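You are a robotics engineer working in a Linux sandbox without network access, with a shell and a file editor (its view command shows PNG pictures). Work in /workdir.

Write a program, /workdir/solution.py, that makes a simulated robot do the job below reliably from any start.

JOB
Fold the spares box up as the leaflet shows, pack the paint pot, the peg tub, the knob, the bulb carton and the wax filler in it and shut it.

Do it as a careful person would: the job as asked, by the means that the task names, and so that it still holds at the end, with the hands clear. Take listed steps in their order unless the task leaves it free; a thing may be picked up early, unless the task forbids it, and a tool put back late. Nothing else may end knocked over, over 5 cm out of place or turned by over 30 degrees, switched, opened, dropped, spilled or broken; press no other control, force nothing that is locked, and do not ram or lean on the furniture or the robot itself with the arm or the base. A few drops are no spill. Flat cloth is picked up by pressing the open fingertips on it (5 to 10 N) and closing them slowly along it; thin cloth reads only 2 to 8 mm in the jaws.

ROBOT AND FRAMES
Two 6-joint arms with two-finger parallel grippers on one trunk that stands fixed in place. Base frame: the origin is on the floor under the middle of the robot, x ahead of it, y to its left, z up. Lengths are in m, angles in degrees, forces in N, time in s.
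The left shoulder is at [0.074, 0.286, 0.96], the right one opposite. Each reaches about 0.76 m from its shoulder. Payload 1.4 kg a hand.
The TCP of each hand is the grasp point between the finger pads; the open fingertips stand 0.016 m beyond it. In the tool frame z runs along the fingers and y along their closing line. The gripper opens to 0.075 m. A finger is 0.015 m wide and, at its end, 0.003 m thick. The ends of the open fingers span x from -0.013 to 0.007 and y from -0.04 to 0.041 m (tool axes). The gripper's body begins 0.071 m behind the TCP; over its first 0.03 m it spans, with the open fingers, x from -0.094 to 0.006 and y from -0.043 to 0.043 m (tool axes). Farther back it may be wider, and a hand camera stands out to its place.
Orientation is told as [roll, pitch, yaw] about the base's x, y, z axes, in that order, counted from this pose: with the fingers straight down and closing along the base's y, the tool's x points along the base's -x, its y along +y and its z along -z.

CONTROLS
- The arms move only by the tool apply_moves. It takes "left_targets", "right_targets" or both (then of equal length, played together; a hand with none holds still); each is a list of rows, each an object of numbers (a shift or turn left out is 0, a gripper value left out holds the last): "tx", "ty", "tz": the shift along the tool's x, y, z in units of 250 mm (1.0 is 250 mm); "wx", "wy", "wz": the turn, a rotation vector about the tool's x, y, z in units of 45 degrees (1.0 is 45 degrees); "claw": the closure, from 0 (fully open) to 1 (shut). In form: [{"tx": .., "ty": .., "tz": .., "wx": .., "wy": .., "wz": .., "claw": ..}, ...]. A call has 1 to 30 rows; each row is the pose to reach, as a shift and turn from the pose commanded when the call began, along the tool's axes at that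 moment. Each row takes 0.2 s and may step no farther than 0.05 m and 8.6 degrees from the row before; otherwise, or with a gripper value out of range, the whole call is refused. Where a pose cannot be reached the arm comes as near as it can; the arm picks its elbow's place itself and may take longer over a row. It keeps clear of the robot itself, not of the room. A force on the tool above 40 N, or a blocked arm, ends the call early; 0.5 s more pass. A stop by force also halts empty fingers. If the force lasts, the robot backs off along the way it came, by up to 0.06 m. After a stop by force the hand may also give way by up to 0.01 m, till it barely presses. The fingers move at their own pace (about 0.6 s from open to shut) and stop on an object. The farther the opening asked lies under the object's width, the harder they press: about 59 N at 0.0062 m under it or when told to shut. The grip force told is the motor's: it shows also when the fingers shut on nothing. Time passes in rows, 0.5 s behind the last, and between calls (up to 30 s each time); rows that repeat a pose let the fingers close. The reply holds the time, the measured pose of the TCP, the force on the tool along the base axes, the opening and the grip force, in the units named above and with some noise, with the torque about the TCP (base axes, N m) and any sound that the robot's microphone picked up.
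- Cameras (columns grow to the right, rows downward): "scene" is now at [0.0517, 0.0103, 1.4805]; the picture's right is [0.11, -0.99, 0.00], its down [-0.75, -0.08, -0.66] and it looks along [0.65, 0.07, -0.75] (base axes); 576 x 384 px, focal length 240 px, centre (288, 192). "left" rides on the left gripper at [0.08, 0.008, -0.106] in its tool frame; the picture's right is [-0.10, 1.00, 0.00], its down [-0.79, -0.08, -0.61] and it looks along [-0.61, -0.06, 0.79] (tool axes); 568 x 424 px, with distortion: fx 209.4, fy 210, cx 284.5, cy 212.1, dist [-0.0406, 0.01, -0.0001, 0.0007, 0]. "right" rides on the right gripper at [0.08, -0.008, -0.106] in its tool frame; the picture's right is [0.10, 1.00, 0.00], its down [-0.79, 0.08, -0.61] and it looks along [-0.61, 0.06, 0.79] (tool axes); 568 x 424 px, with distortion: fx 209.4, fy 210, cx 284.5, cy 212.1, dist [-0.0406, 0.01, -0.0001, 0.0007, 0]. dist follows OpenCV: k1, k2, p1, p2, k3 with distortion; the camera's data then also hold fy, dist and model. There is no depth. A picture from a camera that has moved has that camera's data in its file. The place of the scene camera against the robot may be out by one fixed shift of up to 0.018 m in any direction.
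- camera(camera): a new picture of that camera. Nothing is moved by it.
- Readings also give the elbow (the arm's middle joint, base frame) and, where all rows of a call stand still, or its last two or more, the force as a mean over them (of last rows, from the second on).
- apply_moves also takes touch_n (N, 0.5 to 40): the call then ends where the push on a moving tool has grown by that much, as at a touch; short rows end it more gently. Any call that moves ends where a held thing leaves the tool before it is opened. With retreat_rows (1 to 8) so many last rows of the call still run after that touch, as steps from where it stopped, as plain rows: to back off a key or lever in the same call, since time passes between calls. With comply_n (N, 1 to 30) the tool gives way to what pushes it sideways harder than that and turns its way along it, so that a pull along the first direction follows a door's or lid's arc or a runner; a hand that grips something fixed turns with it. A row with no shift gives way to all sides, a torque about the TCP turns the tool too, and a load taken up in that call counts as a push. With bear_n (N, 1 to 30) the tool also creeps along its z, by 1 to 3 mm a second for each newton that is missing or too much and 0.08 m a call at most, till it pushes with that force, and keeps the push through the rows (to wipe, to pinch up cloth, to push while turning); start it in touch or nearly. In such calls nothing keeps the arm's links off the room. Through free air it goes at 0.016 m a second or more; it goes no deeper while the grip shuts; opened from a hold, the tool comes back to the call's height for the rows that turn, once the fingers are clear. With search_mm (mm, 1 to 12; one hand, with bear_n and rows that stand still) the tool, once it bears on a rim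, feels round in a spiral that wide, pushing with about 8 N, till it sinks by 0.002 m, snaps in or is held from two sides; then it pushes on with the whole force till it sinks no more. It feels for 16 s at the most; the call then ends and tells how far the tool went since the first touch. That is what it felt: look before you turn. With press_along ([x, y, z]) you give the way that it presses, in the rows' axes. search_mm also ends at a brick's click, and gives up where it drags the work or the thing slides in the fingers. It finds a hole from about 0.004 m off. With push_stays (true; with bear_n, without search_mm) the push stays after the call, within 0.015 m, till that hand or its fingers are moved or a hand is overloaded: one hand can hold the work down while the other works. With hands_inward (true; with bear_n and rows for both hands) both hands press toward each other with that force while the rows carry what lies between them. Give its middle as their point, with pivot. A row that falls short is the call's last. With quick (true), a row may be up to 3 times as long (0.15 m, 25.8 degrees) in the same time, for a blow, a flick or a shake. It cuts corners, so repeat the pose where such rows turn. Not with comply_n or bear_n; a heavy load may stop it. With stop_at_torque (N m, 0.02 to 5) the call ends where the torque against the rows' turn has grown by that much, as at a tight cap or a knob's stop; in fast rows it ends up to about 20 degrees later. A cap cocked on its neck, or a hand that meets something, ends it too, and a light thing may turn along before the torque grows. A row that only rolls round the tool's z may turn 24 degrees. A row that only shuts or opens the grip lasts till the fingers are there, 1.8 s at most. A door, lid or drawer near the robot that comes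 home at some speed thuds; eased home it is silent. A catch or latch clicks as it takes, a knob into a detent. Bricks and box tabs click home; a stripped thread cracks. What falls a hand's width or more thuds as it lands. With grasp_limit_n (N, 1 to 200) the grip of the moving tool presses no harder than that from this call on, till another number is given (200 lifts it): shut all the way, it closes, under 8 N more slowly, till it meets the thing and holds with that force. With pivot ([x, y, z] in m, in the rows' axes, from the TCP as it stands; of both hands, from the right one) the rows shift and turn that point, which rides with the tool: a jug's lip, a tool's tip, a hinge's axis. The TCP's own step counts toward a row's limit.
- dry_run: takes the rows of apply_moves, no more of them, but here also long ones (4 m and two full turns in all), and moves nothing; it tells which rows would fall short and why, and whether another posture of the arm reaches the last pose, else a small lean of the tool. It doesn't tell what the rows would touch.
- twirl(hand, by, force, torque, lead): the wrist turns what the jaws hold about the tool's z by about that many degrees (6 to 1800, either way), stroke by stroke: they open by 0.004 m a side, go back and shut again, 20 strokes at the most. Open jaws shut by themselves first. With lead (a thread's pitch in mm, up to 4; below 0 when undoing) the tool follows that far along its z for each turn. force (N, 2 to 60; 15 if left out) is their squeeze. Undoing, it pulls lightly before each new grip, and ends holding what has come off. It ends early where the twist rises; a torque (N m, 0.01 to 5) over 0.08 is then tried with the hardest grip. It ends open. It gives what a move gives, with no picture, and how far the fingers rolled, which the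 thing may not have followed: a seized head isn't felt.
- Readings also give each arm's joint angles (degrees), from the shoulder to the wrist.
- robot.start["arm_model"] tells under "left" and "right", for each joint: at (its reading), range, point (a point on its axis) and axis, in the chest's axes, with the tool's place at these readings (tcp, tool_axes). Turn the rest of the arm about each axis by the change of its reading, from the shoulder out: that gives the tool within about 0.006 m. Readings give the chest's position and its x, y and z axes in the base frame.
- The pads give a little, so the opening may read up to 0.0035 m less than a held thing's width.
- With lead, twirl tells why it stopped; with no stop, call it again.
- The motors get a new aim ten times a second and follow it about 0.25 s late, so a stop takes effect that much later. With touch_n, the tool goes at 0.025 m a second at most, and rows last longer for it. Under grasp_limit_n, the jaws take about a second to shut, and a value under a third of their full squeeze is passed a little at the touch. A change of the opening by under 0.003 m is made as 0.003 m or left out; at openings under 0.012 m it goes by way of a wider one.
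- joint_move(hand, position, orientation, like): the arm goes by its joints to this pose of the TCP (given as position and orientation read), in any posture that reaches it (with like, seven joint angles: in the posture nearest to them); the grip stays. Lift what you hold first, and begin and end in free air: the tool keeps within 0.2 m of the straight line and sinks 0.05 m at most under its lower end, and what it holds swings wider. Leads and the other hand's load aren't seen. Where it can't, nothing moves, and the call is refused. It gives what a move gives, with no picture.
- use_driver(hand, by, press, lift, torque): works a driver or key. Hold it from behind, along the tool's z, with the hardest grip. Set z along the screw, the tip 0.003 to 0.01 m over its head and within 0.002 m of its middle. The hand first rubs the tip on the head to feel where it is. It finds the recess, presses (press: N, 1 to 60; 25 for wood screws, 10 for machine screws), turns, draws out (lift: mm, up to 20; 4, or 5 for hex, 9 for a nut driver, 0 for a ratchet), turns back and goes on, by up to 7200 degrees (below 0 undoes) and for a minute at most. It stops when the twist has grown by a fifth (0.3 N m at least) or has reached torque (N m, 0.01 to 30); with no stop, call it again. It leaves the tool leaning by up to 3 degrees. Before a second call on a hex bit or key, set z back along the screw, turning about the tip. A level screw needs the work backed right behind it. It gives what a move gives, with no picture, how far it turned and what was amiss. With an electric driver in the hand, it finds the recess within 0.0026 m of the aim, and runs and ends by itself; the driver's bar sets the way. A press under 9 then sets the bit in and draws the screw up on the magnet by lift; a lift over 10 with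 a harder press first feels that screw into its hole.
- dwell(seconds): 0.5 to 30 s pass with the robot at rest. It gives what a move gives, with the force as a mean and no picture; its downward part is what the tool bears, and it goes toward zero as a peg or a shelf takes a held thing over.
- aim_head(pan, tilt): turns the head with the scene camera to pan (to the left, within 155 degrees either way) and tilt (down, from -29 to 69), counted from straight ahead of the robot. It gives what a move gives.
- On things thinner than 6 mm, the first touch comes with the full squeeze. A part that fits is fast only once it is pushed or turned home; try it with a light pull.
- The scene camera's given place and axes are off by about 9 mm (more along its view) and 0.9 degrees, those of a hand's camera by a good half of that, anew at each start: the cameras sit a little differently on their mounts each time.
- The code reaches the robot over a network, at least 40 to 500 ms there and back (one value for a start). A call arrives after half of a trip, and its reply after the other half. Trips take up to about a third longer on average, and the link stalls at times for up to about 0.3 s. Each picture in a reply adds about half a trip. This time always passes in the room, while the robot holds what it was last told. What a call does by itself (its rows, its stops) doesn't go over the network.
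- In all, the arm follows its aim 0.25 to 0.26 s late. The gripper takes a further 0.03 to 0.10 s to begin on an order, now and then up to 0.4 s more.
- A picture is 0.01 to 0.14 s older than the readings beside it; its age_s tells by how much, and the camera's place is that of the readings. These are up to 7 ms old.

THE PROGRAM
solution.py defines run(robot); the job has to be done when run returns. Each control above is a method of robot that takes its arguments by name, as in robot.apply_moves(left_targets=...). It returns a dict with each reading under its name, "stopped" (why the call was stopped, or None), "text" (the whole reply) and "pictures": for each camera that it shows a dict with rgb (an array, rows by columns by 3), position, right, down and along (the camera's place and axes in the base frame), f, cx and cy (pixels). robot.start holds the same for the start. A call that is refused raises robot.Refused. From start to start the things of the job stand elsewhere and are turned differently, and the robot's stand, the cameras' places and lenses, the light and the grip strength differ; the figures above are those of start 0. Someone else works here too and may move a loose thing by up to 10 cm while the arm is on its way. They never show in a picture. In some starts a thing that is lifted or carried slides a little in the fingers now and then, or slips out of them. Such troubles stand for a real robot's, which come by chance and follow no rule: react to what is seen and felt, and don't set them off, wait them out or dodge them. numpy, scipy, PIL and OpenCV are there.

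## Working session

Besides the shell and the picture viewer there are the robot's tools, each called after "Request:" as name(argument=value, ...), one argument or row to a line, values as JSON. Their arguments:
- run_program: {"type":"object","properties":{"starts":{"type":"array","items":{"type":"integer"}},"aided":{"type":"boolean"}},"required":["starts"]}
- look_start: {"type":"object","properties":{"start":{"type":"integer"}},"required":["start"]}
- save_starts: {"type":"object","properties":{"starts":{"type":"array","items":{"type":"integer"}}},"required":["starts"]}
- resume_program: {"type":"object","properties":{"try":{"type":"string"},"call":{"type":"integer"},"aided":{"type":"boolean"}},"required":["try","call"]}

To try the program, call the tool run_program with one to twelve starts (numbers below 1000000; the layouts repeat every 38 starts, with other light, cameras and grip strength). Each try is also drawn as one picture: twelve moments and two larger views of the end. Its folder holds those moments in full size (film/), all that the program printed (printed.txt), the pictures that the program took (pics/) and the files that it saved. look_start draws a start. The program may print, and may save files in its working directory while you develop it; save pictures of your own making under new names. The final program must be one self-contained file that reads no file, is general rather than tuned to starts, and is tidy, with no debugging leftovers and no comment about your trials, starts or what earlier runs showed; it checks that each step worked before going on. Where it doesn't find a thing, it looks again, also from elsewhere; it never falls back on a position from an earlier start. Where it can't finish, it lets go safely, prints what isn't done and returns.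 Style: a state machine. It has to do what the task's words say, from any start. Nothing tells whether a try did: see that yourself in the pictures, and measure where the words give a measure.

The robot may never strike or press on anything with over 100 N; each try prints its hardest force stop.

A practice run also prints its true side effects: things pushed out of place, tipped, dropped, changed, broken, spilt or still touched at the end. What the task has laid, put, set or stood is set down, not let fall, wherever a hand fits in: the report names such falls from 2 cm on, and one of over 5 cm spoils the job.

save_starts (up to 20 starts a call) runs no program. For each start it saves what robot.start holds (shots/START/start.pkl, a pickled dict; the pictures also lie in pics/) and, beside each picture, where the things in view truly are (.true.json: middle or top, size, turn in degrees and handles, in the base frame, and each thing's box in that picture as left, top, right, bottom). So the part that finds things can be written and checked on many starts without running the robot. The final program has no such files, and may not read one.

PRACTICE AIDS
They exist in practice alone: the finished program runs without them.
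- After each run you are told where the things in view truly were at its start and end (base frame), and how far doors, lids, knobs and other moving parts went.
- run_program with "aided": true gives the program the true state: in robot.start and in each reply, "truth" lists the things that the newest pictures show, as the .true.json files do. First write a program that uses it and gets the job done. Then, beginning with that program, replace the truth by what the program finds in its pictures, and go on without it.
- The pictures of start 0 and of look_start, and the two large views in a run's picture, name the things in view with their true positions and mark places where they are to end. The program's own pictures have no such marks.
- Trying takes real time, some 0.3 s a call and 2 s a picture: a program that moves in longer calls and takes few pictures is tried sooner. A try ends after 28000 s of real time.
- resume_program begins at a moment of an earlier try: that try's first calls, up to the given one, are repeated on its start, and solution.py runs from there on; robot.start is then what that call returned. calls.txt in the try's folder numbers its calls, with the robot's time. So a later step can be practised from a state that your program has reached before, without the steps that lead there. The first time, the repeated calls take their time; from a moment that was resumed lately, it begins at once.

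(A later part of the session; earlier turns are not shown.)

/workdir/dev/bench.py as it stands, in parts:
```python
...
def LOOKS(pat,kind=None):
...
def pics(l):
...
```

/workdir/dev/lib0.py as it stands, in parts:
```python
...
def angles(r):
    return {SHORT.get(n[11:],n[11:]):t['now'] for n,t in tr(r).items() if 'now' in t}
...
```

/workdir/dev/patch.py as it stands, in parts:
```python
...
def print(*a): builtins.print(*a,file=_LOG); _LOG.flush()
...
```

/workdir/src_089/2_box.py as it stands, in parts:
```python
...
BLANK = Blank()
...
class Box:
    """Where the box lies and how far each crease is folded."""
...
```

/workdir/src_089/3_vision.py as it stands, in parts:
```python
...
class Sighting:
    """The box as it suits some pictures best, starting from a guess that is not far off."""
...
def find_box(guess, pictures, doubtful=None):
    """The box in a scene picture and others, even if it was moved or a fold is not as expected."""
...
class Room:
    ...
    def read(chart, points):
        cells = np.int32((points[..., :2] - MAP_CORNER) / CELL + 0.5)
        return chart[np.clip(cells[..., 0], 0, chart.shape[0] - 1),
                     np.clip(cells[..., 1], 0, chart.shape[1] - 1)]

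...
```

```bash
cd /workdir && sed -n '/^def find_box/,/^class Room/p' src/3_vision.py; sed -n '/^def fit_box/,/^class Sighting/p' src/3_vision.py; cat dev/off.py
```

```text
def find_box(guess, pictures, doubtful=None):
    """The box in a scene picture and others, even if it was moved or a fold is not as expected."""
    sighting = Sighting(guess, pictures)
    if sighting.share < 0.75:
        scene, yaw = pictures[0], place_of(guess.pose)[2]
        far = norm(MAP_POINTS - guess.pose[:3, 3], axis=-1) > 0.45
        moved = search_box(scene, guess, far, span(yaw - 60, yaw + 60, 4))
        sighting = max(sighting, Sighting(moved, pictures), key=lambda sighting: sighting.merit)
    for chain in CHAINS:
        if not guess.is_locked(chain[0]) and (doubtful in chain or sighting.belies(chain)):
            sighting = sighting.rescanned(chain)
    return sighting


def search_blank(picture):
    """The flat blank in a first scene picture, whose colours are set on the way."""
    warmth, redness, light = (from_above(picture, image)
                              for image in (picture.warmth, picture.redness, picture.light))
    bright = WORK_AREA & (light > np.percentile(light[WORK_AREA], 75) - 0.2)
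    card = bright & (warmth > np.percentile(warmth[bright], 70))
    picture.set_colours([np.median(image[card]) for image in (warmth, light, redness)])
    board = (redness > picture.colours[2] + 0.04) | (light < picture.colours[1] - 0.3)
    blank = search_box(picture, Box(placed(0.4, 0.0, 0.0)), board, range(-180, 180, 4))
    picture.set_colours(picture.card_colours(blank))
    return blank


class Room:
def fit_box(box, pictures, box_slack, camera_slacks, reaches):
    """Fit the box's place and creases, and each camera's pose, to the edges in the pictures.

    The slacks say how far each may be off: x, y, yaw and the creases; each camera's shift and turn.
    Returns the box, the cameras' poses and the information that the edges gave on all of these.
    """
    size = len(box_slack)
    prior = np.diag(np.r_[box_slack, np.repeat(camera_slacks, 3)] ** -2.0)
    change, information = np.zeros(len(prior)), np.zeros_like(prior)

    def state():
        angles = {name: box.angles[name] + by for name, by in zip(BLANK.names[1:], change[3:])}
        poses = [nudged(picture.pose, by) for picture, by in zip(pictures, change[size:].reshape(-1, 6))]
        return Box(placed(*place_of(box.pose) + change[:3]), angles), poses

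    for reach in reaches:
        now, poses = state()
        rows, offsets, spreads = [np.zeros((0, len(prior)))], [[]], [[]]
        for k, (picture, pose) in enumerate(zip(pictures, poses)):
            match = picture.match(now, pose, reach)
            if match is None:
                continue
            row = np.zeros((len(match['points']), len(prior)))
            row[:, :size], row[:, size + 6 * k:size + 6 * k + 6] = edge_jacobians(now, pose[:3, 3], match)
            found = match['found']
            rows.append(row[found])
            offsets.append(match['offsets'][found])
            spreads.append(np.maximum(match['window'] / 4, np.where(match['outline'], 0.7, 1.0))[found])
        rows, offsets, spreads = map(np.concatenate, (rows, offsets, spreads))
        step = np.zeros(len(prior))
        for _ in range(6):
            weights = 0.5 / (spreads ** 2 + (offsets - rows @ step) ** 2)
            information = rows.T @ (rows * weights[:, None])
            step = np.linalg.solve(information + prior, rows.T @ (weights * offsets) - prior @ change)
        change += step
    return *state(), information


def agreement(box, pictures, poses, reach=0.002):
    """For each panel, how many of its edge points are borne out, and how many should be."""
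    tally = np.zeros((2, len(BLANK.names)))
    for picture, pose in zip(pictures, poses):
        match = picture.match(box, pose, reach)
        if match is not None:
            seen = match['open']
            tally += [np.bincount(match['panels'][seen], counts[seen], len(BLANK.names))
                      for counts in (np.minimum(match['worth'] / 0.7, 1), np.ones(len(seen)))]
    return tally


OWN_CAMERA, OTHER_CAMERA = (0.0007, 0.002), (0.003, 0.006)  # slack of a camera's shift and turn
CHAINS = [('back wall', 'lid'), ('front wall', 'wall top', 'inner wall')] + [
    (name,) for name in BLANK.names if name.startswith(('left', 'right', 'lid '))]


class Sighting:
"""offline helpers: exec the program's source parts + load collected data"""
import glob, pickle, sys, time
for _f in sorted(glob.glob('/workdir/src/[0-9]*.py')): exec(compile(open(_f).read(),_f,'exec'))
np.set_printoptions(precision=4, suppress=True, linewidth=200)
RUNS={int(d.split('start')[1]):d for d in glob.glob('/workdir/runs/05[5-8]_*')}
def loadrun(d):
    out=pickle.load(open(d+'/data.pkl','rb')); fs=[f for f in sorted(glob.glob(d+'/pics/*.png')) if '000_' not in f]
    for o,f in zip(out,fs): o['pic']['rgb']=cv2.imread(f)[:,:,::-1]; o['file']=f
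    return out
def told(d):
    T=shift(*(np.array(d['position'])-[0,0,.74])); T[:3,:3]=Rotation.from_matrix(np.array([d['right'],d['down'],d['along']]).T).as_matrix(); return T
def truebox(truth):
    b=next(t for t in truth if t['name']=='spares box'); return Box(placed(*b['centre'][:2],b['yaw']+90))
def tile(ims,cols,out='/workdir/tmp/a.png'):
    H=max(i.shape[0] for i in ims);W=max(i.shape[1] for i in ims); M=np.zeros((H*((len(ims)+cols-1)//cols),W*cols,3),np.uint8)
    for k,i in enumerate(ims): M[k//cols*H:k//cols*H+i.shape[0],k%cols*W:k%cols*W+i.shape[1]]=i
    cv2.imwrite(out,M[:,:,::-1])
```

```bash
cd /workdir && ls tmp/*.py | tr '\n' ' '; grep -l "looks.pkl" tmp/*.py dev/*; sed -n '/^class Picture/,/^def edge_jacobians/p' src/3_vision.py
```

```text
tmp/6_folds_overfold.py tmp/a1.py tmp/a2.py tmp/a3.py tmp/a4.py tmp/a5.py tmp/a6.py tmp/b1.py tmp/b2.py tmp/b3.py tmp/b4.py tmp/b5.py tmp/b6.py tmp/c1.py tmp/c2.py tmp/ch.py tmp/e.py tmp/e1.py tmp/f2.py tmp/fitdry.py tmp/i1.py tmp/i2.py tmp/i3.py tmp/i4.py tmp/i5.py tmp/j1.py tmp/k1.py tmp/k2.py tmp/k3.py tmp/k4.py tmp/lay.py tmp/lay2.py tmp/m1.py tmp/m2.py tmp/p1.py tmp/p2.py tmp/q.py tmp/r2.py tmp/reach.py tmp/s.py tmp/t1.py tmp/t2.py tmp/t3.py tmp/t4.py tmp/t5.py tmp/t6.py tmp/t7.py tmp/tops.py tmp/x1.py tmp/x2.py tmp/x3.py tmp/a1.py
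tmp/a2.py
tmp/a3.py
tmp/b1.py
tmp/q.py
dev/bench.py
dev/patch.py
class Picture:
    """One picture, with its camera's pose in the work frame."""

    def __init__(self, data, pose, joints=None):
        self.pose, self.joints = pose, joints
        self.focal = np.array([data['f'], data.get('fy', data['f'])])
        self.centre = np.array([data['cx'], data['cy']])
        self.distortion = data.get('dist', [0.0] * 5)
        self.rgb = cv2.GaussianBlur(data['rgb'].astype(np.float32), (0, 0), 0.7)
        red, green, blue = np.moveaxis(np.log(self.rgb + 4), -1, 0)
        self.warmth, self.redness, self.light = green - blue, red - green, (red + green + blue) / 3
        self.colours = self.cardness = self.hidden = None
        self.fingers = np.zeros(self.light.shape, bool)

    def project(self, points, pose=None):
        local = carry(inv(self.pose if pose is None else pose), points)
        x, y = np.moveaxis(local[..., :2] / np.maximum(local[..., 2:], 1e-3), -1, 0)
        k1, k2, p1, p2, k3 = self.distortion
        r = np.minimum(x * x + y * y, 4)
        scale = 1 + r * (k1 + r * (k2 + r * k3))
        bent = np.stack([x * scale + 2 * p1 * x * y + p2 * (r + 2 * x * x),
                         y * scale + p1 * (r + 2 * y * y) + 2 * p2 * x * y], -1)
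        return self.centre + self.focal * bent

    def shows(self, pixels, border=4):
        return ((pixels > border) & (pixels < np.array(self.light.shape[::-1]) - border)).all(-1)

    def silhouette(self, points):
        """The pixels that a convex body covers."""
        corners = cv2.convexHull(np.int32(np.clip(self.project(points), -2000, 2000)))
        return cv2.fillConvexPoly(np.zeros(self.light.shape, np.uint8), corners, 1) > 0

    def sum_over(self, row_sums, points):
        """The sum of an image over a convex body's silhouette, from the sums along its rows."""
        corners = cv2.convexHull(self.project(points).astype(np.float32))[:, 0]
        sides = np.roll(corners, -1, 0) - corners
        along = corners[:, None] + sides[:, None] * (np.arange(8)[:, None] + 0.5) / 8 - [0.5, 0]
        return sample(row_sums, along).mean(1) @ sides[:, 1]

    def card_colours(self, blank):
        """The warmth, brightness and redness of the card, taken from the flat blank."""
        middle = np.array(list(itertools.product(span(-0.12, 0.26, 0.01), span(-0.08, 0.08, 0.01), [0])))
        pixels = self.project(carry(blank.pose, middle))
        pixels = pixels[self.shows(pixels)]
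        values = np.array([sample(image, pixels) for image in (self.warmth, self.light, self.redness)])
        return np.median(values[:, values[1] > np.percentile(values[1], 80) - 0.3], 1)

    def set_colours(self, colours):
        """Tell card from table, and mask what is neither. All things look warmer in the shade."""
        self.colours = colours
        shade = np.maximum(colours[1] - self.light, 0)
        cardness = (self.warmth - colours[0]) / CARD_WARMTH + 1 - shade
        self.cardness = np.clip(cardness, 0, 1).astype(np.float32)
        self.hidden = cv2.dilate(np.float32(cv2.blur(cardness, (3, 3)) < -0.95), np.ones((5, 5)))
        return self

    def expected_edges(self, box, pose):
        """The edges of the box that should show: card against table, or lit against shaded.
        Inner corners are left out, as shadows lie along them."""
        points, outward, normals = box.edges()
        eye = pose[:3, 3]
        distance = norm(points - eye, axis=1)
        sight = (points - eye) / distance[:, None]
        tangents = np.cross(outward, normals)
        across = unit(np.cross(sight, tangents))
        across *= np.sign(dot(across, outward) + 1e-9)[:, None]
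        corners = points + normals * np.sign(dot(across, normals))[:, None] * CARD / 2
        step = (CARD + 1.5 * distance / self.focal[0])[:, None]
        behind = box.first_hit(eye, corners + across * step)[0]
        faces, outline = box.frames()[behind], behind < 0
        lit = (np.sign(dot(faces[:, :3, 2], sight)) * faces[:, 2, 2]
               - np.sign(dot(normals, sight)) * normals[:, 2])
        apart = abs(dot(corners - faces[:, :3, 3], faces[:, :3, 2]) - CARD / 2)
        over_beam = points + (eye - points) * np.clip(BEAM_TOP / eye[2], 0, 1)
        visible = (((1 - box.first_hit(eye, points)[1]) * distance < 0.006)
                   & (np.minimum(points[:, 0], over_beam[:, 0]) > BEAM_FRONT + 0.025)
                   & self.shows(self.project(points, pose)) & (sight @ pose[:3, 2] > 0.3))
        keep = visible & (outline | (abs(lit) > 0.35) & (apart > 0.006))
        return (np.where(outline[:, None], corners, points)[keep], tangents[keep], across[keep],
                np.where(outline, 0, np.sign(lit))[keep], BLANK.edge_panels[keep])

    def match(self, box, pose, reach):
        """Look for the expected edges within so many metres of where they should be."""
        points, tangents, across, shading, panels = self.expected_edges(box, pose)
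        if not len(points):
            return None
        pixels = self.project(points, pose)
        slopes = np.stack([self.project(points + 1e-4 * axis, pose) - pixels
                           for axis in (X, Y, Z)], -1) / 1e-4
        normals = unit(np.einsum('nij,nj->ni', slopes, tangents))[:, ::-1] * [1, -1]
        normals *= np.sign(np.einsum('ni,nij,nj->n', normals, slopes, across))[:, None]
        slopes = np.einsum('ni,nij->nj', normals, slopes)
        window = np.clip(reach * norm(slopes, axis=1), 1.5, 30)
        half = int(window.max()) + 2
        steps = np.arange(-half - EDGE_WIDTH, half + EDGE_WIDTH + 1)
        lines = pixels[:, None] + normals[:, None] * steps[:, None]
        values = np.where(shading[:, None] == 0, sample(self.cardness, lines),
                          shading[:, None] * sample(self.light, lines) / 0.3).astype(np.float32)
        kernel = np.r_[[1.0] * EDGE_WIDTH, 0, [-1.0] * EDGE_WIDTH][None] / EDGE_WIDTH
        inner = slice(EDGE_WIDTH, -EDGE_WIDTH)
        hidden = cv2.filter2D(sample(self.hidden, lines), -1, abs(kernel))[:, inner] > 0.01
        response = cv2.filter2D(values, -1, kernel)[:, inner]
        before, peak, after = response[:, :-2], response[:, 1:-1], response[:, 2:]
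        found = np.where((peak >= before) & (peak >= after) & ~hidden[:, 1:-1],
                         np.clip(peak, 0, 1), 0)
        offsets = (np.arange(1 - half, half)
                   + 0.5 * (before - after) / np.minimum(before - 2 * peak + after, -1e-6))
        worth = found * np.exp(-0.5 * (np.clip(offsets, -99, 99) / window[:, None]) ** 2)
        best = np.arange(len(points)), worth.argmax(1)
        return dict(points=points, panels=panels, slopes=slopes, window=window,
                    offsets=offsets[best], found=(found[best] > 0.45) & (worth[best] > 0.05),
                    worth=worth[best], open=~hidden[:, half], outline=shading == 0)


def edge_jacobians(box, eye, match):
```

```bash
cd /workdir && cat dev/bench.py | cut -c1-240; cat tmp/b1.py | cut -c1-240
```

```text
"""offline looks: LOOKS(run glob, kind) -> list of dicts; pics(l) -> Pictures"""
exec(open('/workdir/dev/off.py').read())
import os
SHORT={'left side':'LS','right side':'RS','left front ear':'LFE','right front ear':'RFE','left back ear':'LBE','right back ear':'RBE','front wall':'FW','wall top':'WT','inner wall':'IW','back wall':'BW','lid':'LID','lid flap':'TK','left lid
def LOOKS(pat,kind=None):
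    out=[]
    for d in sorted(glob.glob('/workdir/runs/'+pat)):
        if not os.path.exists(d+'/looks.pkl'): continue
        n=len(open(d+'/piclist.txt').readlines())
        F=[f for f in sorted(glob.glob(d+'/pics/*.png'),key=lambda f:int(os.path.basename(f).split('_')[0])) if '/000_' not in f][-n:]
        last={}
        for l in pickle.load(open(d+'/looks.pkl','rb')):
            P,A,tilt=l['truth']; last=last|A
            if P is None or tilt>2 or kind and l['kind']!=kind: continue
            l['true']=Box(P,l['before'][1]|A); l['seen']=A; l['name']='%s#%d'%(d.split('/')[-1].replace('start','s'),l['pics'][-1]['call'])
            for p in l['pics']: p['file']=F[p['index']]
            out.append(l)
    return out
def pics(l):
    out=[]
    for p in l['pics']:
        q=Picture(dict(p,rgb=cv2.imread(p['file'])[:,:,::-1]),p['pose']); q.side=p['side']
        if p['side']:
            pose,gap,_=l['hands'][p['side']]
            for way in (1,-1): q.fingers|=q.silhouette(carry(pose,(FINGER_HULL+Y*gap/2)*[1,way,1]))
        out.append(q.set_colours(p['colours']))
    return out
def err(box,l):
    return (place_of(box.pose)-place_of(l['true'].pose))*[1e3,1e3,1],{k:box.angles[k]-v for k,v in l['seen'].items()}
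def errs(box,l,lim=5):
    d,a=err(box,l); return '%.0f %.0f %.1f '%tuple(d)+' '.join('%s=%.0f(%+.0f)'%(SHORT[k],l['seen'][k],v) for k,v in a.items() if abs(v)>lim)
def overlay(p,box,pose,size=520,reach=0.003,lines=True):
    px=p.project(box.edges()[0],pose); c=(px.min(0)+px.max(0))/2; r=np.ptp(px,axis=0).max()/2+8; s=size/2/r
    M=np.array([[s,0,size/2-s*c[0]],[0,s,size/2-s*c[1]]]); im=cv2.warpAffine(np.uint8(np.clip(p.rgb*150/np.exp(p.colours[1]),0,255)),M,(size,size),flags=cv2.INTER_CUBIC)
    m=p.match(box,pose,reach)
    if m is not None and lines:
        for q,f,o,out in zip(p.project(m['points'],pose)*s+M[:,2],m['found'],m['open'],m['outline']):
            cv2.circle(im,tuple(np.int32(q*8)),12,((0,255,0) if out else (0,255,255)) if f else (255,0,0) if o else (0,0,255),-1,cv2.LINE_AA,3)
    return im
def state(run,call):
    import zlib,types,__main__
    S=pickle.loads(zlib.decompress(open('/workdir/runs/%s/state_%03d.pkl'%(run,call),'rb').read()))
    rig=types.SimpleNamespace(**S['rig'],arms={s:Arm(s) for s in (1,-1)})
    for s in rig.arms: rig.arms[s].__dict__.update(S['arms'][s])
    room=Room.__new__(Room); room.__dict__=S['room']
    return S,Planner(rig,room),Box(*S['box'])
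def mapview(room,boxes=(),pic=None,s=4):
    im=np.uint8(np.clip(from_above(pic,pic.rgb),0,255)) if pic else np.full(MAP_POINTS.shape[:2]+(3,),200,np.uint8)
    im=cv2.resize(im,None,fx=s,fy=s); px=lambda P:np.int32(((P[:,:2]-MAP_CORNER)/CELL+.5)[:,::-1]*s)
    for m,c in ((room.board,(255,0,0)),(room.to_tall<0,(0,0,255)),(room.on_table>0,(0,160,0))):
        cv2.drawContours(im,cv2.findContours(cv2.resize(np.uint8(m),None,fx=s,fy=s),0,1)[0],-1,c,1)
    for b in boxes: cv2.polylines(im,[px(carry(f,c)) for f,c in zip(b.frames(),BLANK.corners)],1,(0,0,0))
    return np.ascontiguousarray(im[20*s:170*s,50*s:270*s][::-1,::-1])
exec(open('dev/off.py').read())
import glob,json
from PIL import Image
for k in (0,30,33):
    S=pickle.load(open('shots/%d/start.pkl'%k,'rb'))
for run in ('089_start71','089_start41','089_start62'):
    d='runs/'+run; L=pickle.load(open(d+'/looks.pkl','rb')); l=[l for l in L if l['kind']=='inspect'][1]; p=[p for p in l['pics'] if p['side'] is None][0]
    P=[x.split() for x in open(d+'/piclist.txt')]; F=[f for f in sorted(glob.glob(d+'/pics/*.png'),key=lambda f:int(f.split('/')[-1].split('_')[0])) if '/000_' not in f][-len(P):]
    im=np.array(Image.open(F[p['index']]).convert('RGB')).astype(float).mean(2); out=[]
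    for col in (200,288,370):
        g=np.diff(im[215:300,col-3:col+4].mean(1)); row=215+g.argmin()+.5
        ray=p['pose'][:3,:3]@[(col-p['cx'])/p['f'],(row-p['cy'])/p['fy'],1]; o=p['pose'][:3,3]
        out.append([np.round((o+ray*(z-o[2])/ray[2])[:2],3).tolist() for z in (.115,.135)])
    print(run,out)
```

```bash
cd /workdir && cat > tmp/v1.py <<'E'
exec(open('dev/bench.py').read())
Ls=[l for l in LOOKS('0[78][0-9]_*','inspect') if l['true'].angles['wall top']>5 and l['true'].angles['inner wall']<95 or l['before'][1]['wall top']==70]
Ls=[l for l in Ls if l['name']>'079']
ch=('front wall','wall top','inner wall')
def one(l):
    P=pics(l)[-3:]; t=time.time(); s=find_box(Box(*l['before']),P,'inner wall'); t=time.time()-t; T=Sighting(l['true'],P); k=[BLANK.names.index(n) for n in ch]
    return '%s true %s | got %s m%.0f %s | fromtrue %s m%.0f %s %.1fs'%(l['name'],[round(l['true'].angles[n]) for n in ch],[round(s.box.angles[n]) for n in ch],s.merit,np.int32(np.r_[s.found[k],s.expected[k]]),[round(T.box.angles[n]) for n in ch],T.merit,np.int32(np.r_[T.found[k],T.expected[k]]),t)
if __name__=='__main__':
    from multiprocessing import Pool
    with Pool(2) as p: print('\n'.join(p.map(one,Ls)))
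E
OMP_NUM_THREADS=1 python3 tmp/v1.py
```

```text
079_s3#360 true [39, 0, 0] | got [-5, 0, 80] m378 [ 24  39 107  69  68 162] | fromtrue [37, -2, -2] m389 [35  6 57 51 12 93] 8.7s
079_s36#447 true [38, 3, 0] | got [32, -1, 21] m321 [ 19   6  57  28  10 112] | fromtrue [37, 6, 0] m316 [ 20  11  56  34  20 111] 8.7s
080_s0#342 true [51, 6, 1] | got [23, 35, 20] m258 [ 6  0 36 19  6 81] | fromtrue [61, -9, 0] m164 [ 14  63  70 113 147 169] 9.8s
080_s0#358 true [51, 6, 1] | got [42, 29, 17] m340 [12  6 21 29 18 83] | fromtrue [80, -15, 0] m344 [ 65  33  48 128  58 111] 7.9s
080_s12#668 true [52, 50, 2] | got [50, 54, -2] m341 [ 20  15 138  33  21 158] | fromtrue [51, 50, 1] m344 [ 20  16 139  35  21 157] 10.5s
080_s12#684 true [52, 50, 2] | got [50, 53, -3] m396 [ 27  24 163  39  38 174] | fromtrue [50, 49, 1] m397 [ 28  24 163  39  38 174] 7.8s
080_s12#823 true [90, 46, 1] | got [38, 52, -8] m440 [ 41  36 174  52  38 200] | fromtrue [81, 50, 1] m226 [ 26   7  46  91  48 134] 9.0s
080_s12#963 true [42, 46, 1] | got [39, 49, -3] m429 [ 39  33 170  53  37 194] | fromtrue [41, 44, 1] m406 [ 39  33 133  52  36 155] 9.3s
080_s12#1103 true [42, 46, 1] | got [39, 48, -2] m461 [ 48  41 179  58  44 197] | fromtrue [41, 45, 2] m433 [ 46  40 143  58  43 160] 8.4s
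080_s12#1172 true [90, 25, 0] | got [47, 31, -2] m337 [ 16   6  91  28  17 111] | fromtrue [71, 3, -2] m246 [ 23  20  66  71  61 157] 8.7s
080_s12#1188 true [51, 25, 0] | got [48, 26, -1] m353 [ 12   9  85  19  11 105] | fromtrue [50, 23, 0] m331 [ 13   9  84  21  13 109] 8.7s
089_s41#495 true [52, 14, 1] | got [1, 82, 50] m348 [ 1  0 44  5  4 69] | fromtrue [74, -8, 0] m259 [ 35  31  60  98  97 160] 8.6s
089_s41#511 true [51, 14, 1] | got [27, 43, 9] m368 [ 5  6 50 19 10 82] | fromtrue [66, -15, 0] m314 [ 12  22  72  67  81 165] 11.5s
089_s41#527 true [51, 14, 1] | got [48, 23, -5] m366 [  9   6  79  15   7 103] | fromtrue [63, -8, 0] m299 [ 25  54  79  57 136 164] 8.7s
089_s41#589 true [52, 57, 48] | got [51, 67, 37] m356 [45 41 64 48 42 79] | fromtrue [52, 57, 50] m316 [13 10 69 16 11 96] 8.2s
089_s41#615 true [52, 8, 29] | got [47, 39, 1] m355 [ 12   9 102  16  10 109] | fromtrue [51, 8, 30] m352 [  5   9 102   7  14 108] 8.5s
089_s41#654 true [41, 15, 36] | got [38, 51, 0] m384 [ 13   9 134  21  11 140] | fromtrue [41, 15, 35] m359 [  6   5 102  14   7 106] 7.8s
089_s41#697 true [45, 20, 40] | got [41, 61, -2] m371 [ 10   8 129  20  13 148] | fromtrue [44, 18, 42] m353 [  8   7 100  16  12 115] 7.9s
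089_s41#785 true [52, 25, 71] | got [47, 79, 21] m350 [41 37 66 50 41 84] | fromtrue [51, 25, 74] m335 [ 12  35  67  19  38 101] 9.9s
089_s41#828 true [32, 56, 114] | got [30, 57, 102] m389 [18 47 60 28 48 67] | fromtrue [30, 47, 115] m384 [12 40 60 20 43 65] 8.9s
089_s43#415 true [52, 55, 8] | got [49, 68, 0] m416 [ 43  41 117  48  52 132] | fromtrue [50, 59, 7] m395 [ 12  40 117  17  49 135] 10.0s
089_s43#431 true [52, 55, 8] | got [47, 71, -1] m381 [ 37  33  98  49  45 128] | fromtrue [49, 63, 2] m357 [ 38  33  95  52  46 172] 8.9s
089_s43#457 true [51, 14, 1] | got [45, 29, -4] m337 [  5   7  94  24  21 133] | fromtrue [62, -3, 0] m333 [ 31  33  92  51  76 165] 8.9s
```

```bash
cd /workdir && grep -h "held thing" runs/08[3-9]_*/log.txt | wc -l; grep "Setback" runs/089_*/log.txt | grep -v start41 | cut -c10-190; sed -n 1,60p src/4_rig.py; cat src/8_packer.py
```

```text
33
start40/log.txt:Setback: the left arm was stopped: out of reach.
start43/log.txt:Setback: the jaws read 0 mm where they should hold the card.
start43/log.txt:Setback: the jaws read 16 mm where they should hold the card.
start43/log.txt:Setback: a move was stopped: stopped in row 1 (left hand): the held thing left the tool; the commanded pose is now the measured one.
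start43/log.txt:Setback: the box is not where it was.
start45/log.txt:Setback: a move was stopped: out of reach.
start45/log.txt:Setback: the left arm was stopped: stopped in row 13 (left hand): the force on the tool passed its limit at 40 N (the readings are from after the stop); the commande
start45/log.txt:Setback: the right arm was stopped: stopped in row 6 (right hand): the held thing left the tool; the commanded pose is now the measured one.
start45/log.txt:Setback: the jaws missed the knob.
start50/log.txt:Setback: the left hand has slipped off the card.
start50/log.txt:Setback: the left hand has slipped off the card.
start61/log.txt:Setback: the jaws missed the wax filler.
start62/log.txt:Setback: a move was stopped: stopped in row 6 (right hand): the held thing left the tool; the commanded pose is now the measured one.
start64/log.txt:Setback: a move was stopped: stopped in row 6 (left hand): the force on the tool passed its limit at 43 N (the readings are from after the stop); the commanded pose 
start64/log.txt:Setback: a move was stopped: stopped in row 6 (left hand): the force on the tool passed its limit at 49 N (the readings are from after the stop); the commanded pose 
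start64/log.txt:Setback: the box is not where it was.
start68/log.txt:Setback: a move was stopped: stopped in row 7 (right hand): the force on the tool passed its limit at 40 N (the readings are from after the stop); the commanded pose
start68/log.txt:Setback: the left hand has slipped off the card.
start68/log.txt:Setback: the left hand has slipped off the card.
start68/log.txt:Setback: the left hand has slipped off the card.
start68/log.txt:Setback: the left hand has slipped off the card.
start68/log.txt:Setback: the left hand has slipped off the card.
start71/log.txt:Setback: the left hand has slipped off the card.
start71/log.txt:Setback: the left hand has slipped off the card.
start71/log.txt:Setback: the left hand has slipped off the card.
start71/log.txt:Setback: the left hand has slipped off the card.
start71/log.txt:Setback: the left hand has slipped off the card.
start71/log.txt:Setback: the left hand has slipped off the card.
start71/log.txt:Setback: the left hand has slipped off the card.
# ---------------------------------------------------------------------------------------------
# The robot: moves and pictures in the work frame
# ---------------------------------------------------------------------------------------------

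ROW_TURN = 7.5
HEAD_PANS, HEAD_TILT = (0, 25, -25), 62
OPEN_TIPS = np.array([[0.005, -0.0395, -0.001], [0.005, 0.0395, -0.001]])


def told_pose(data):
    """The pose that a picture's own data give for its camera."""
    pose = shift(*np.subtract(data['position'], TABLE_GUESS * Z))
    axes = np.array([data['right'], data['down'], data['along']]).T
    pose[:3, :3] = Rotation.from_matrix(axes).as_matrix()
    return pose


def between(start, end, fraction):
    change = vector_from(inv(start) @ end)
    return start @ pose_from(change * fraction)


def rows_needed(start, end, step):
    change = vector_from(inv(start) @ end)
    return max(1, int(np.ceil(max(norm(change[:3]) / step, np.degrees(norm(change[3:])) / ROW_TURN))))


class Rig:
    """Moves the hands to where they should truly be, and takes pictures with true poses."""

    def __init__(self, robot):
        self.robot = robot
        self.reading = robot.start
        self.arms = {side: Arm(side) for side in (LEFT, RIGHT)}
        self.commanded = {side: self.read_pose(side) for side in self.arms}
        self.camera_seats = {side: inv(self.read_pose(side)) @ told_pose(robot.start['pictures'][arm.name])
                             for side, arm in self.arms.items()}
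        self.scene_error = np.eye(4)
        self.colours = {}
        self.sounds = ''

    def note(self, reply):
        self.reading = reply
        self.sounds += reply['text'].partition('heard:')[2].partition('\n')[0]

    def read_pose(self, side):
        name = self.arms[side].name
        attitude = np.eye(4)
        attitude[:3, :3] = Rotation.from_euler('xyz', self.reading[f'{name}_orientation'], True).as_matrix()
        place = np.subtract(self.reading[f'{name}_position'], TABLE_GUESS * Z)
        return shift(*place) @ attitude @ DOWN @ TIP_FROM_TCP

    def joints(self, side):
        return self.arms[side].solve(self.read_pose(side))[0]

    def pose(self, side):
        return self.arms[side].true_pose(self.joints(side))

    def aim(self, side):
        """Where the hand has been told to be; it lies beyond whatever the hand presses on."""
class Packer:
    """Keeps track of the spares, and moves them."""

    def __init__(self, do):
        self.do, self.rig, self.room = do, do.rig, do.planner.room
        self.packed = {}  # their poses in the box frame
        self.last_known = dict.fromkeys(SPARES, MAP_POINTS[self.room.board].mean(0))

    def where(self, name):
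        return self.do.box.pose @ self.packed[name] if name in self.packed else self.room.spares[name]

    def missing(self):
        return [name for name in SPARES if name not in self.packed | self.room.spares]

    def forget(self, name, last_known):
        self.packed.pop(name, None)
        self.room.spares.pop(name, None)
        self.last_known[name] = last_known

    def note(self, name, pose):
        self.forget(name, pose[:3, 3])
        if in_box(self.do.box, pose[None, :3, 3])[0]:
            self.packed[name] = inv(self.do.box.pose) @ pose
        else:
            self.room.spares[name] = pose

    def find(self, name, pictures, within=2.0, rise=0.0):
        """Look for a spare, first of all where it was. Tells whether it was seen."""
        spare, room = SPARES[name], self.room
        last = self.where(name)[:3, 3] if name in self.packed else self.last_known[name]
        away = norm((MAP_POINTS - last)[..., :2], axis=-1)
        likely = (room.on_table > 0) & (room.to_tall > 0.02) | (room.to_board < 0.02)
        weights = (likely & (away < within) & (MAP_POINTS[..., 0] > BEAM_FRONT)) / (1 + (away / 0.15) ** 2)
        floors = np.where(in_box(self.do.box, MAP_POINTS), CARD, room.board * BOARD_HEIGHT)
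        pose, share = spare.fit(pictures, spare.search(pictures, floors, weights), rise)
        if share > SEEN_SHARE:
            self.note(name, pose)
        return share > SEEN_SHARE

    def take_stock(self, pictures):
        """See where each spare is now. One counts as packed only while it is seen in the box."""
        for name in SPARES:
            seen = any(self.find(name, [picture], 0.14) for picture in pictures)
            if name in self.packed and not seen:
                self.forget(name, self.where(name)[:3, 3])

    def search_views(self):
        """Hands and their poses from which to see the table, the nearest to the missing first."""
        views = [(side, turn(Z, -side * bearing, arm.foot) @ shift(arm.foot[0] + out, arm.foot[1], 0.2)
                  @ leaning(side, pitch=pitch))
                 for side, arm in self.rig.arms.items() for bearing in range(-20, 61, 20)
                 for out, pitch in ((0.33, 0), (0.5, 30))]
        views = [(side, view) for side, view in views
                 if self.do.planner.arm_room(side, view, parked_pose(-side)) > ENOUGH]
        last = self.last_known[self.missing()[0]]
        return sorted(views, key=lambda view: norm(view[1][:3, 3] - last))

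    def look_closely(self, name, side, grasp):
        """See a spare from beside and from above the grasp. Tells whether it was seen."""
        above = raised(backed(grasp, 0.02), 0.065)
        aside = raised(above, 0.03) @ shift(y=np.array([0.09, -0.09, 0.05, -0.05]))
        room = self.do.planner.arm_room(side, aside, parked_pose(-side))
        balls = hand_balls(FULL_GAP)
        room = np.minimum(room, self.do.box.clearance(carry(aside, balls[:, :3]), balls[:, 3]))
        pictures = []
        for view in (aside[np.minimum(room, ENOUGH).argmax()], above):
            self.do.travel(side, view, FULL_GAP)
            pictures.append(self.rig.picture(side))
        planned = self.where(name)
        if not self.find(name, pictures[1:], 0.14):
            return False
        return norm((self.where(name) - planned)[:2, 3]) > 0.04 or self.find(name, pictures, 0.03, 0.018)

    def holds(self, side, spare):
        return 0.55 * spare.width < self.rig.gap(side) < spare.width + 0.006

    def set_down(self, side, spare, pose):
        """Lower a spare till it stands, let go and rise."""
        rig = self.rig
        rig.move(side, [raised(pose, 0.015)], step=0.012)
        for depth in span(0, 0.028, 0.004):
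            rig.move(side, [raised(pose, -depth)], step=0.005)
            height = rig.pose(side)[2, 3] - pose[2, 3]
            if height > 0.005 - depth:
                break
        rig.move(side, [raised(pose, height - 0.002)])
        rig.jaws(side, rig.gap(side) + 0.014, spare.squeeze)
        rig.move(side, [raised(pose, OVER_WALL)], step=0.015)

    def transfer(self, name, plan):
        """Move a spare as planned, unless a close look shows that it stands otherwise."""
        rig, spare, side, planned = self.rig, SPARES[name], plan.side, self.where(name)
        if not self.look_closely(name, side, planned @ turn(Z, plan.heading) @ plan.hold):
            self.forget(name, planned[:3, 3])
            return
        seen = self.where(name)
        turned = wrap(place_of(seen)[2] - place_of(planned)[2], 180) * (not spare.round)
        if norm((seen - planned)[:2, 3]) > 0.025 or abs(turned) > 20:
            return
        grasp = shift(*seen[:3, 3]) @ turn(Z, place_of(planned)[2] + turned + plan.heading) @ plan.hold
        lifted = raised(grasp, OVER_WALL - seen[2, 3])
        rig.move(side, [raised(grasp, 0.045)], spare.gap)
        rig.move(side, [grasp, grasp], step=0.01)
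        rig.jaws(side, 0.0, spare.squeeze)
        if not self.holds(side, spare):
            raise Setback(f'the jaws missed the {name}')
        goal, box = plan.goal, self.do.box
        load = np.c_[carry(inv(plan.hold), spare.hull[::2]), np.zeros(len(spare.hull[::2]))]
        self.forget(name, seen[:3, 3])
        try:
            rig.move(side, [lifted], step=0.012)
            self.do.travel(side, raised(goal @ plan.hold, OVER_WALL), load=load)
            if in_box(box, goal[None, :3, 3])[0]:
                self.do.look(side)
                goal = self.do.box.pose @ inv(box.pose) @ goal
            self.set_down(side, spare, goal @ plan.hold)
            self.note(name, goal)
        except Setback:
            self.forget(name, rig.pose(side)[:3, 3])
            rig.wait(1)
            if self.holds(side, spare) and rig.grip_force(side) > 3:
                rig.move(side, [raised(rig.pose(side), max(0, lifted[2, 3] - rig.pose(side)[2, 3]))])
                self.do.travel(side, lifted, load=load)
                self.set_down(side, spare, grasp)
                self.note(name, seen)
            raise
```

```bash
cd /workdir && show(){ grep -n -B${3:-3} -A${4:-3} "$2" runs/089_start$1/log.txt | cut -c1-210; echo; }; show 43 "held thing left the tool; the commanded pose is now the measured one\.$" 3 2; show 62 "Setback" 3 2; show 45 "Setback: the left arm\|Setback: the right arm\|missed" 5 2;  show 61 missed 3 2; show 64 Setback 3 2; show 40 Setback 3 2; show 43 "not where" 2 2
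```

```text
55- inspect #591 (0.400 0.052 48.6) err -3 0 -0.4   
56-== left lid wing #591 t=1296 (0.397 0.053 48.2) 30 0 ('front', 0)
57-  #612 apply_moves stopped in row 1 (left hand): the held thing left the tool; the commanded pose is now the measured one 
58:Setback: a move was stopped: stopped in row 1 (left hand): the held thing left the tool; the commanded pose is now the measured one.
59-== recover #612 t=1335
60- inspect #624 (0.425 0.042 44.2) err -4 0 -0.5  LW=23 

58-  peg tub R room 20 worth 58 head 15 tilt 30 0 (0.460 -0.228 2.0) -> (0.015 -0.006 90.0)
59-  find peg tub 2 -1 err -2 -1 3, 0 
60-  #622 apply_moves stopped in row 6 (right hand): the held thing left the tool; the commanded pose is now the measured one 
61:Setback: a move was stopped: stopped in row 6 (right hand): the held thing left the tool; the commanded pose is now the measured one.
62-== recover #623 t=1281
63- inspect #634 (0.368 0.176 -28.3) err -3 -1 -0.1   

64- inspect #614 (0.292 -0.040 55.6) err -4 1 -0.7  RW=87 
65-  choose room 27 (0.345 -0.045 24) 1 20 20 0.04
66- inspect #630 (0.348 -0.045 24.3) err -4 0 -0.5  TK=67(-5) 
67-== back wall #630 t=1318 (0.344 -0.044 23.9) 1 20 20 0.04
68-  #631 apply_moves stopped in row 13 (left hand): the force on the tool passed its limit at 40 N (the readings are from after the stop); the commanded pose is now the measured one 
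69:Setback: the left arm was stopped: stopped in row 13 (left hand): the force on the tool passed its limit at 40 N (the readings are from after the stop); the commanded pose is now the measured one.
70-== recover #631 t=1322
71- inspect #641 (0.348 -0.045 24.3) err -4 1 -0.4  TK=67(-7) 
--
77- inspect #695 (0.384 -0.047 24.5) err -5 0 -0.4   
78-== pack #695 t=1442
79-  wax filler R room 17 worth 57 head 0 tilt 10 0 (0.312 -0.258 34.8) -> (-0.011 -0.060 0.0)
80-  find wax filler 2 -1 err -4 -0 3, -3 
81-  #704 apply_moves stopped in row 6 (right hand): the held thing left the tool; the commanded pose is now the measured one 
82:Setback: the right arm was stopped: stopped in row 6 (right hand): the held thing left the tool; the commanded pose is now the measured one.
83-== recover #705 t=1460
84- inspect #716 (0.384 -0.047 24.5) err -5 1 -0.4  RW=87(+5) 
--
87-  find bulb carton 2 -1 err -5 -1 1, -1 
88- inspect #740 (0.384 -0.047 24.6) err -5 -0 -0.6   
89-== pack #740 t=1519
90-  knob R room 19 worth 59 head -75 tilt 20 0 (0.398 -0.324 19.4) -> (0.048 -0.060 -15.0)
91-  find knob 2 -1 err -4 2 5, -0 
92:Setback: the jaws missed the knob.
93-== recover #747 t=1532
94- inspect #758 (0.384 -0.047 24.7) err -5 1 -0.7   

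98-== pack #1124 t=2041
99-  wax filler R room 20 worth 60 head 0 tilt 38 0 (0.476 -0.417 3.9) -> (-0.011 -0.060 0.0)
100-  find wax filler 2 -1 err -4 1 0, 1 
101:Setback: the jaws missed the wax filler.
102-== recover #1131 t=2054
103- inspect #1142 (0.395 -0.007 13.9) err -4 1 0.2  LID=-0(+6) 

11-== left side #134 t=314 (0.466 0.141 29.2) 30 0 30 0
12- look #142 (0.467 0.141 29.1) err 4 -1 0.0   
13-  #145 apply_moves stopped in row 6 (left hand): the force on the tool passed its limit at 43 N (the readings are from after the stop); the commanded pose is now the measured one 
14:Setback: a move was stopped: stopped in row 6 (left hand): the force on the tool passed its limit at 43 N (the readings are from after the stop); the commanded pose is now the measured one.
15-== recover #145 t=339
16- inspect #159 (0.468 0.141 28.9) err -0 -1 -0.1  LS=11 
17-== left side #159 t=373 (0.467 0.140 28.8) 30 0 15 -0.045
18- look #168 (0.468 0.141 28.8) err 3 -1 -0.1   
19-  #171 apply_moves stopped in row 6 (left hand): the force on the tool passed its limit at 49 N (the readings are from after the stop); the commanded pose is now the measured one 
20:Setback: a move was stopped: stopped in row 6 (left hand): the force on the tool passed its limit at 49 N (the readings are from after the stop); the commanded pose is now the measured one.
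21-== recover #171 t=398
22- inspect #185 (0.468 0.141 28.8) err -1 -1 -0.1   
--
56- inspect #564 (0.477 0.166 -0.8) err -1 -0 0.1  LW=52 
57-  choose right lid wing room 28 (0.307 0.203 -32) 30 0 ('side', 5)
58- look #567 (0.477 0.166 -0.6) err -1 -0 -0.0   the box is not where it was
59:Setback: the box is not where it was.
60-== recover #567 t=1301
61-  #570 apply_moves stopped in row 6 (left hand): the force on the tool passed its limit at 40 N (the readings are from after the stop); the commanded pose is now the measured one 

76-  find paint pot 2 -1 err -5 -1 0, -0 
77- look #721 (0.387 0.115 -11.7) err -4 0 -0.3   
78-  #727 apply_moves  left hand out of reach, approached as far as the arm can: row 14 (row 14: the arm would meet the other arm; short by 0.015 m and 7.0 degrees)
79:Setback: the left arm was stopped: out of reach.
80-== recover #727 t=1472
81-  #730 apply_moves  right hand out of reach, approached as far as the arm can: row 1 (row 1: the arm would meet the other arm; short by 0.011 m and 0.0 degrees)

114- look #990 (0.467 0.041 -23.8) err -3 1 0.6  LID=-0(+6) 
115- look #1016 (0.468 0.045 -22.8) err -1 -4 -0.4  LID=17(-5) RW=87(+10) TK=61(+13) 
116: look #1035 (0.473 0.053 -21.6) err -6 -13 -1.6  BW=90 LID=61 RBE=90(-5) RW=87(+10) TK=61(+13) the box is not where it was
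117:Setback: the box is not where it was.
118-== recover #1035 t=2149
119- inspect #1047 (0.473 0.053 -21.8) err -1 0 -0.6  LID=30(+6) RBE=86 TK=63 
```

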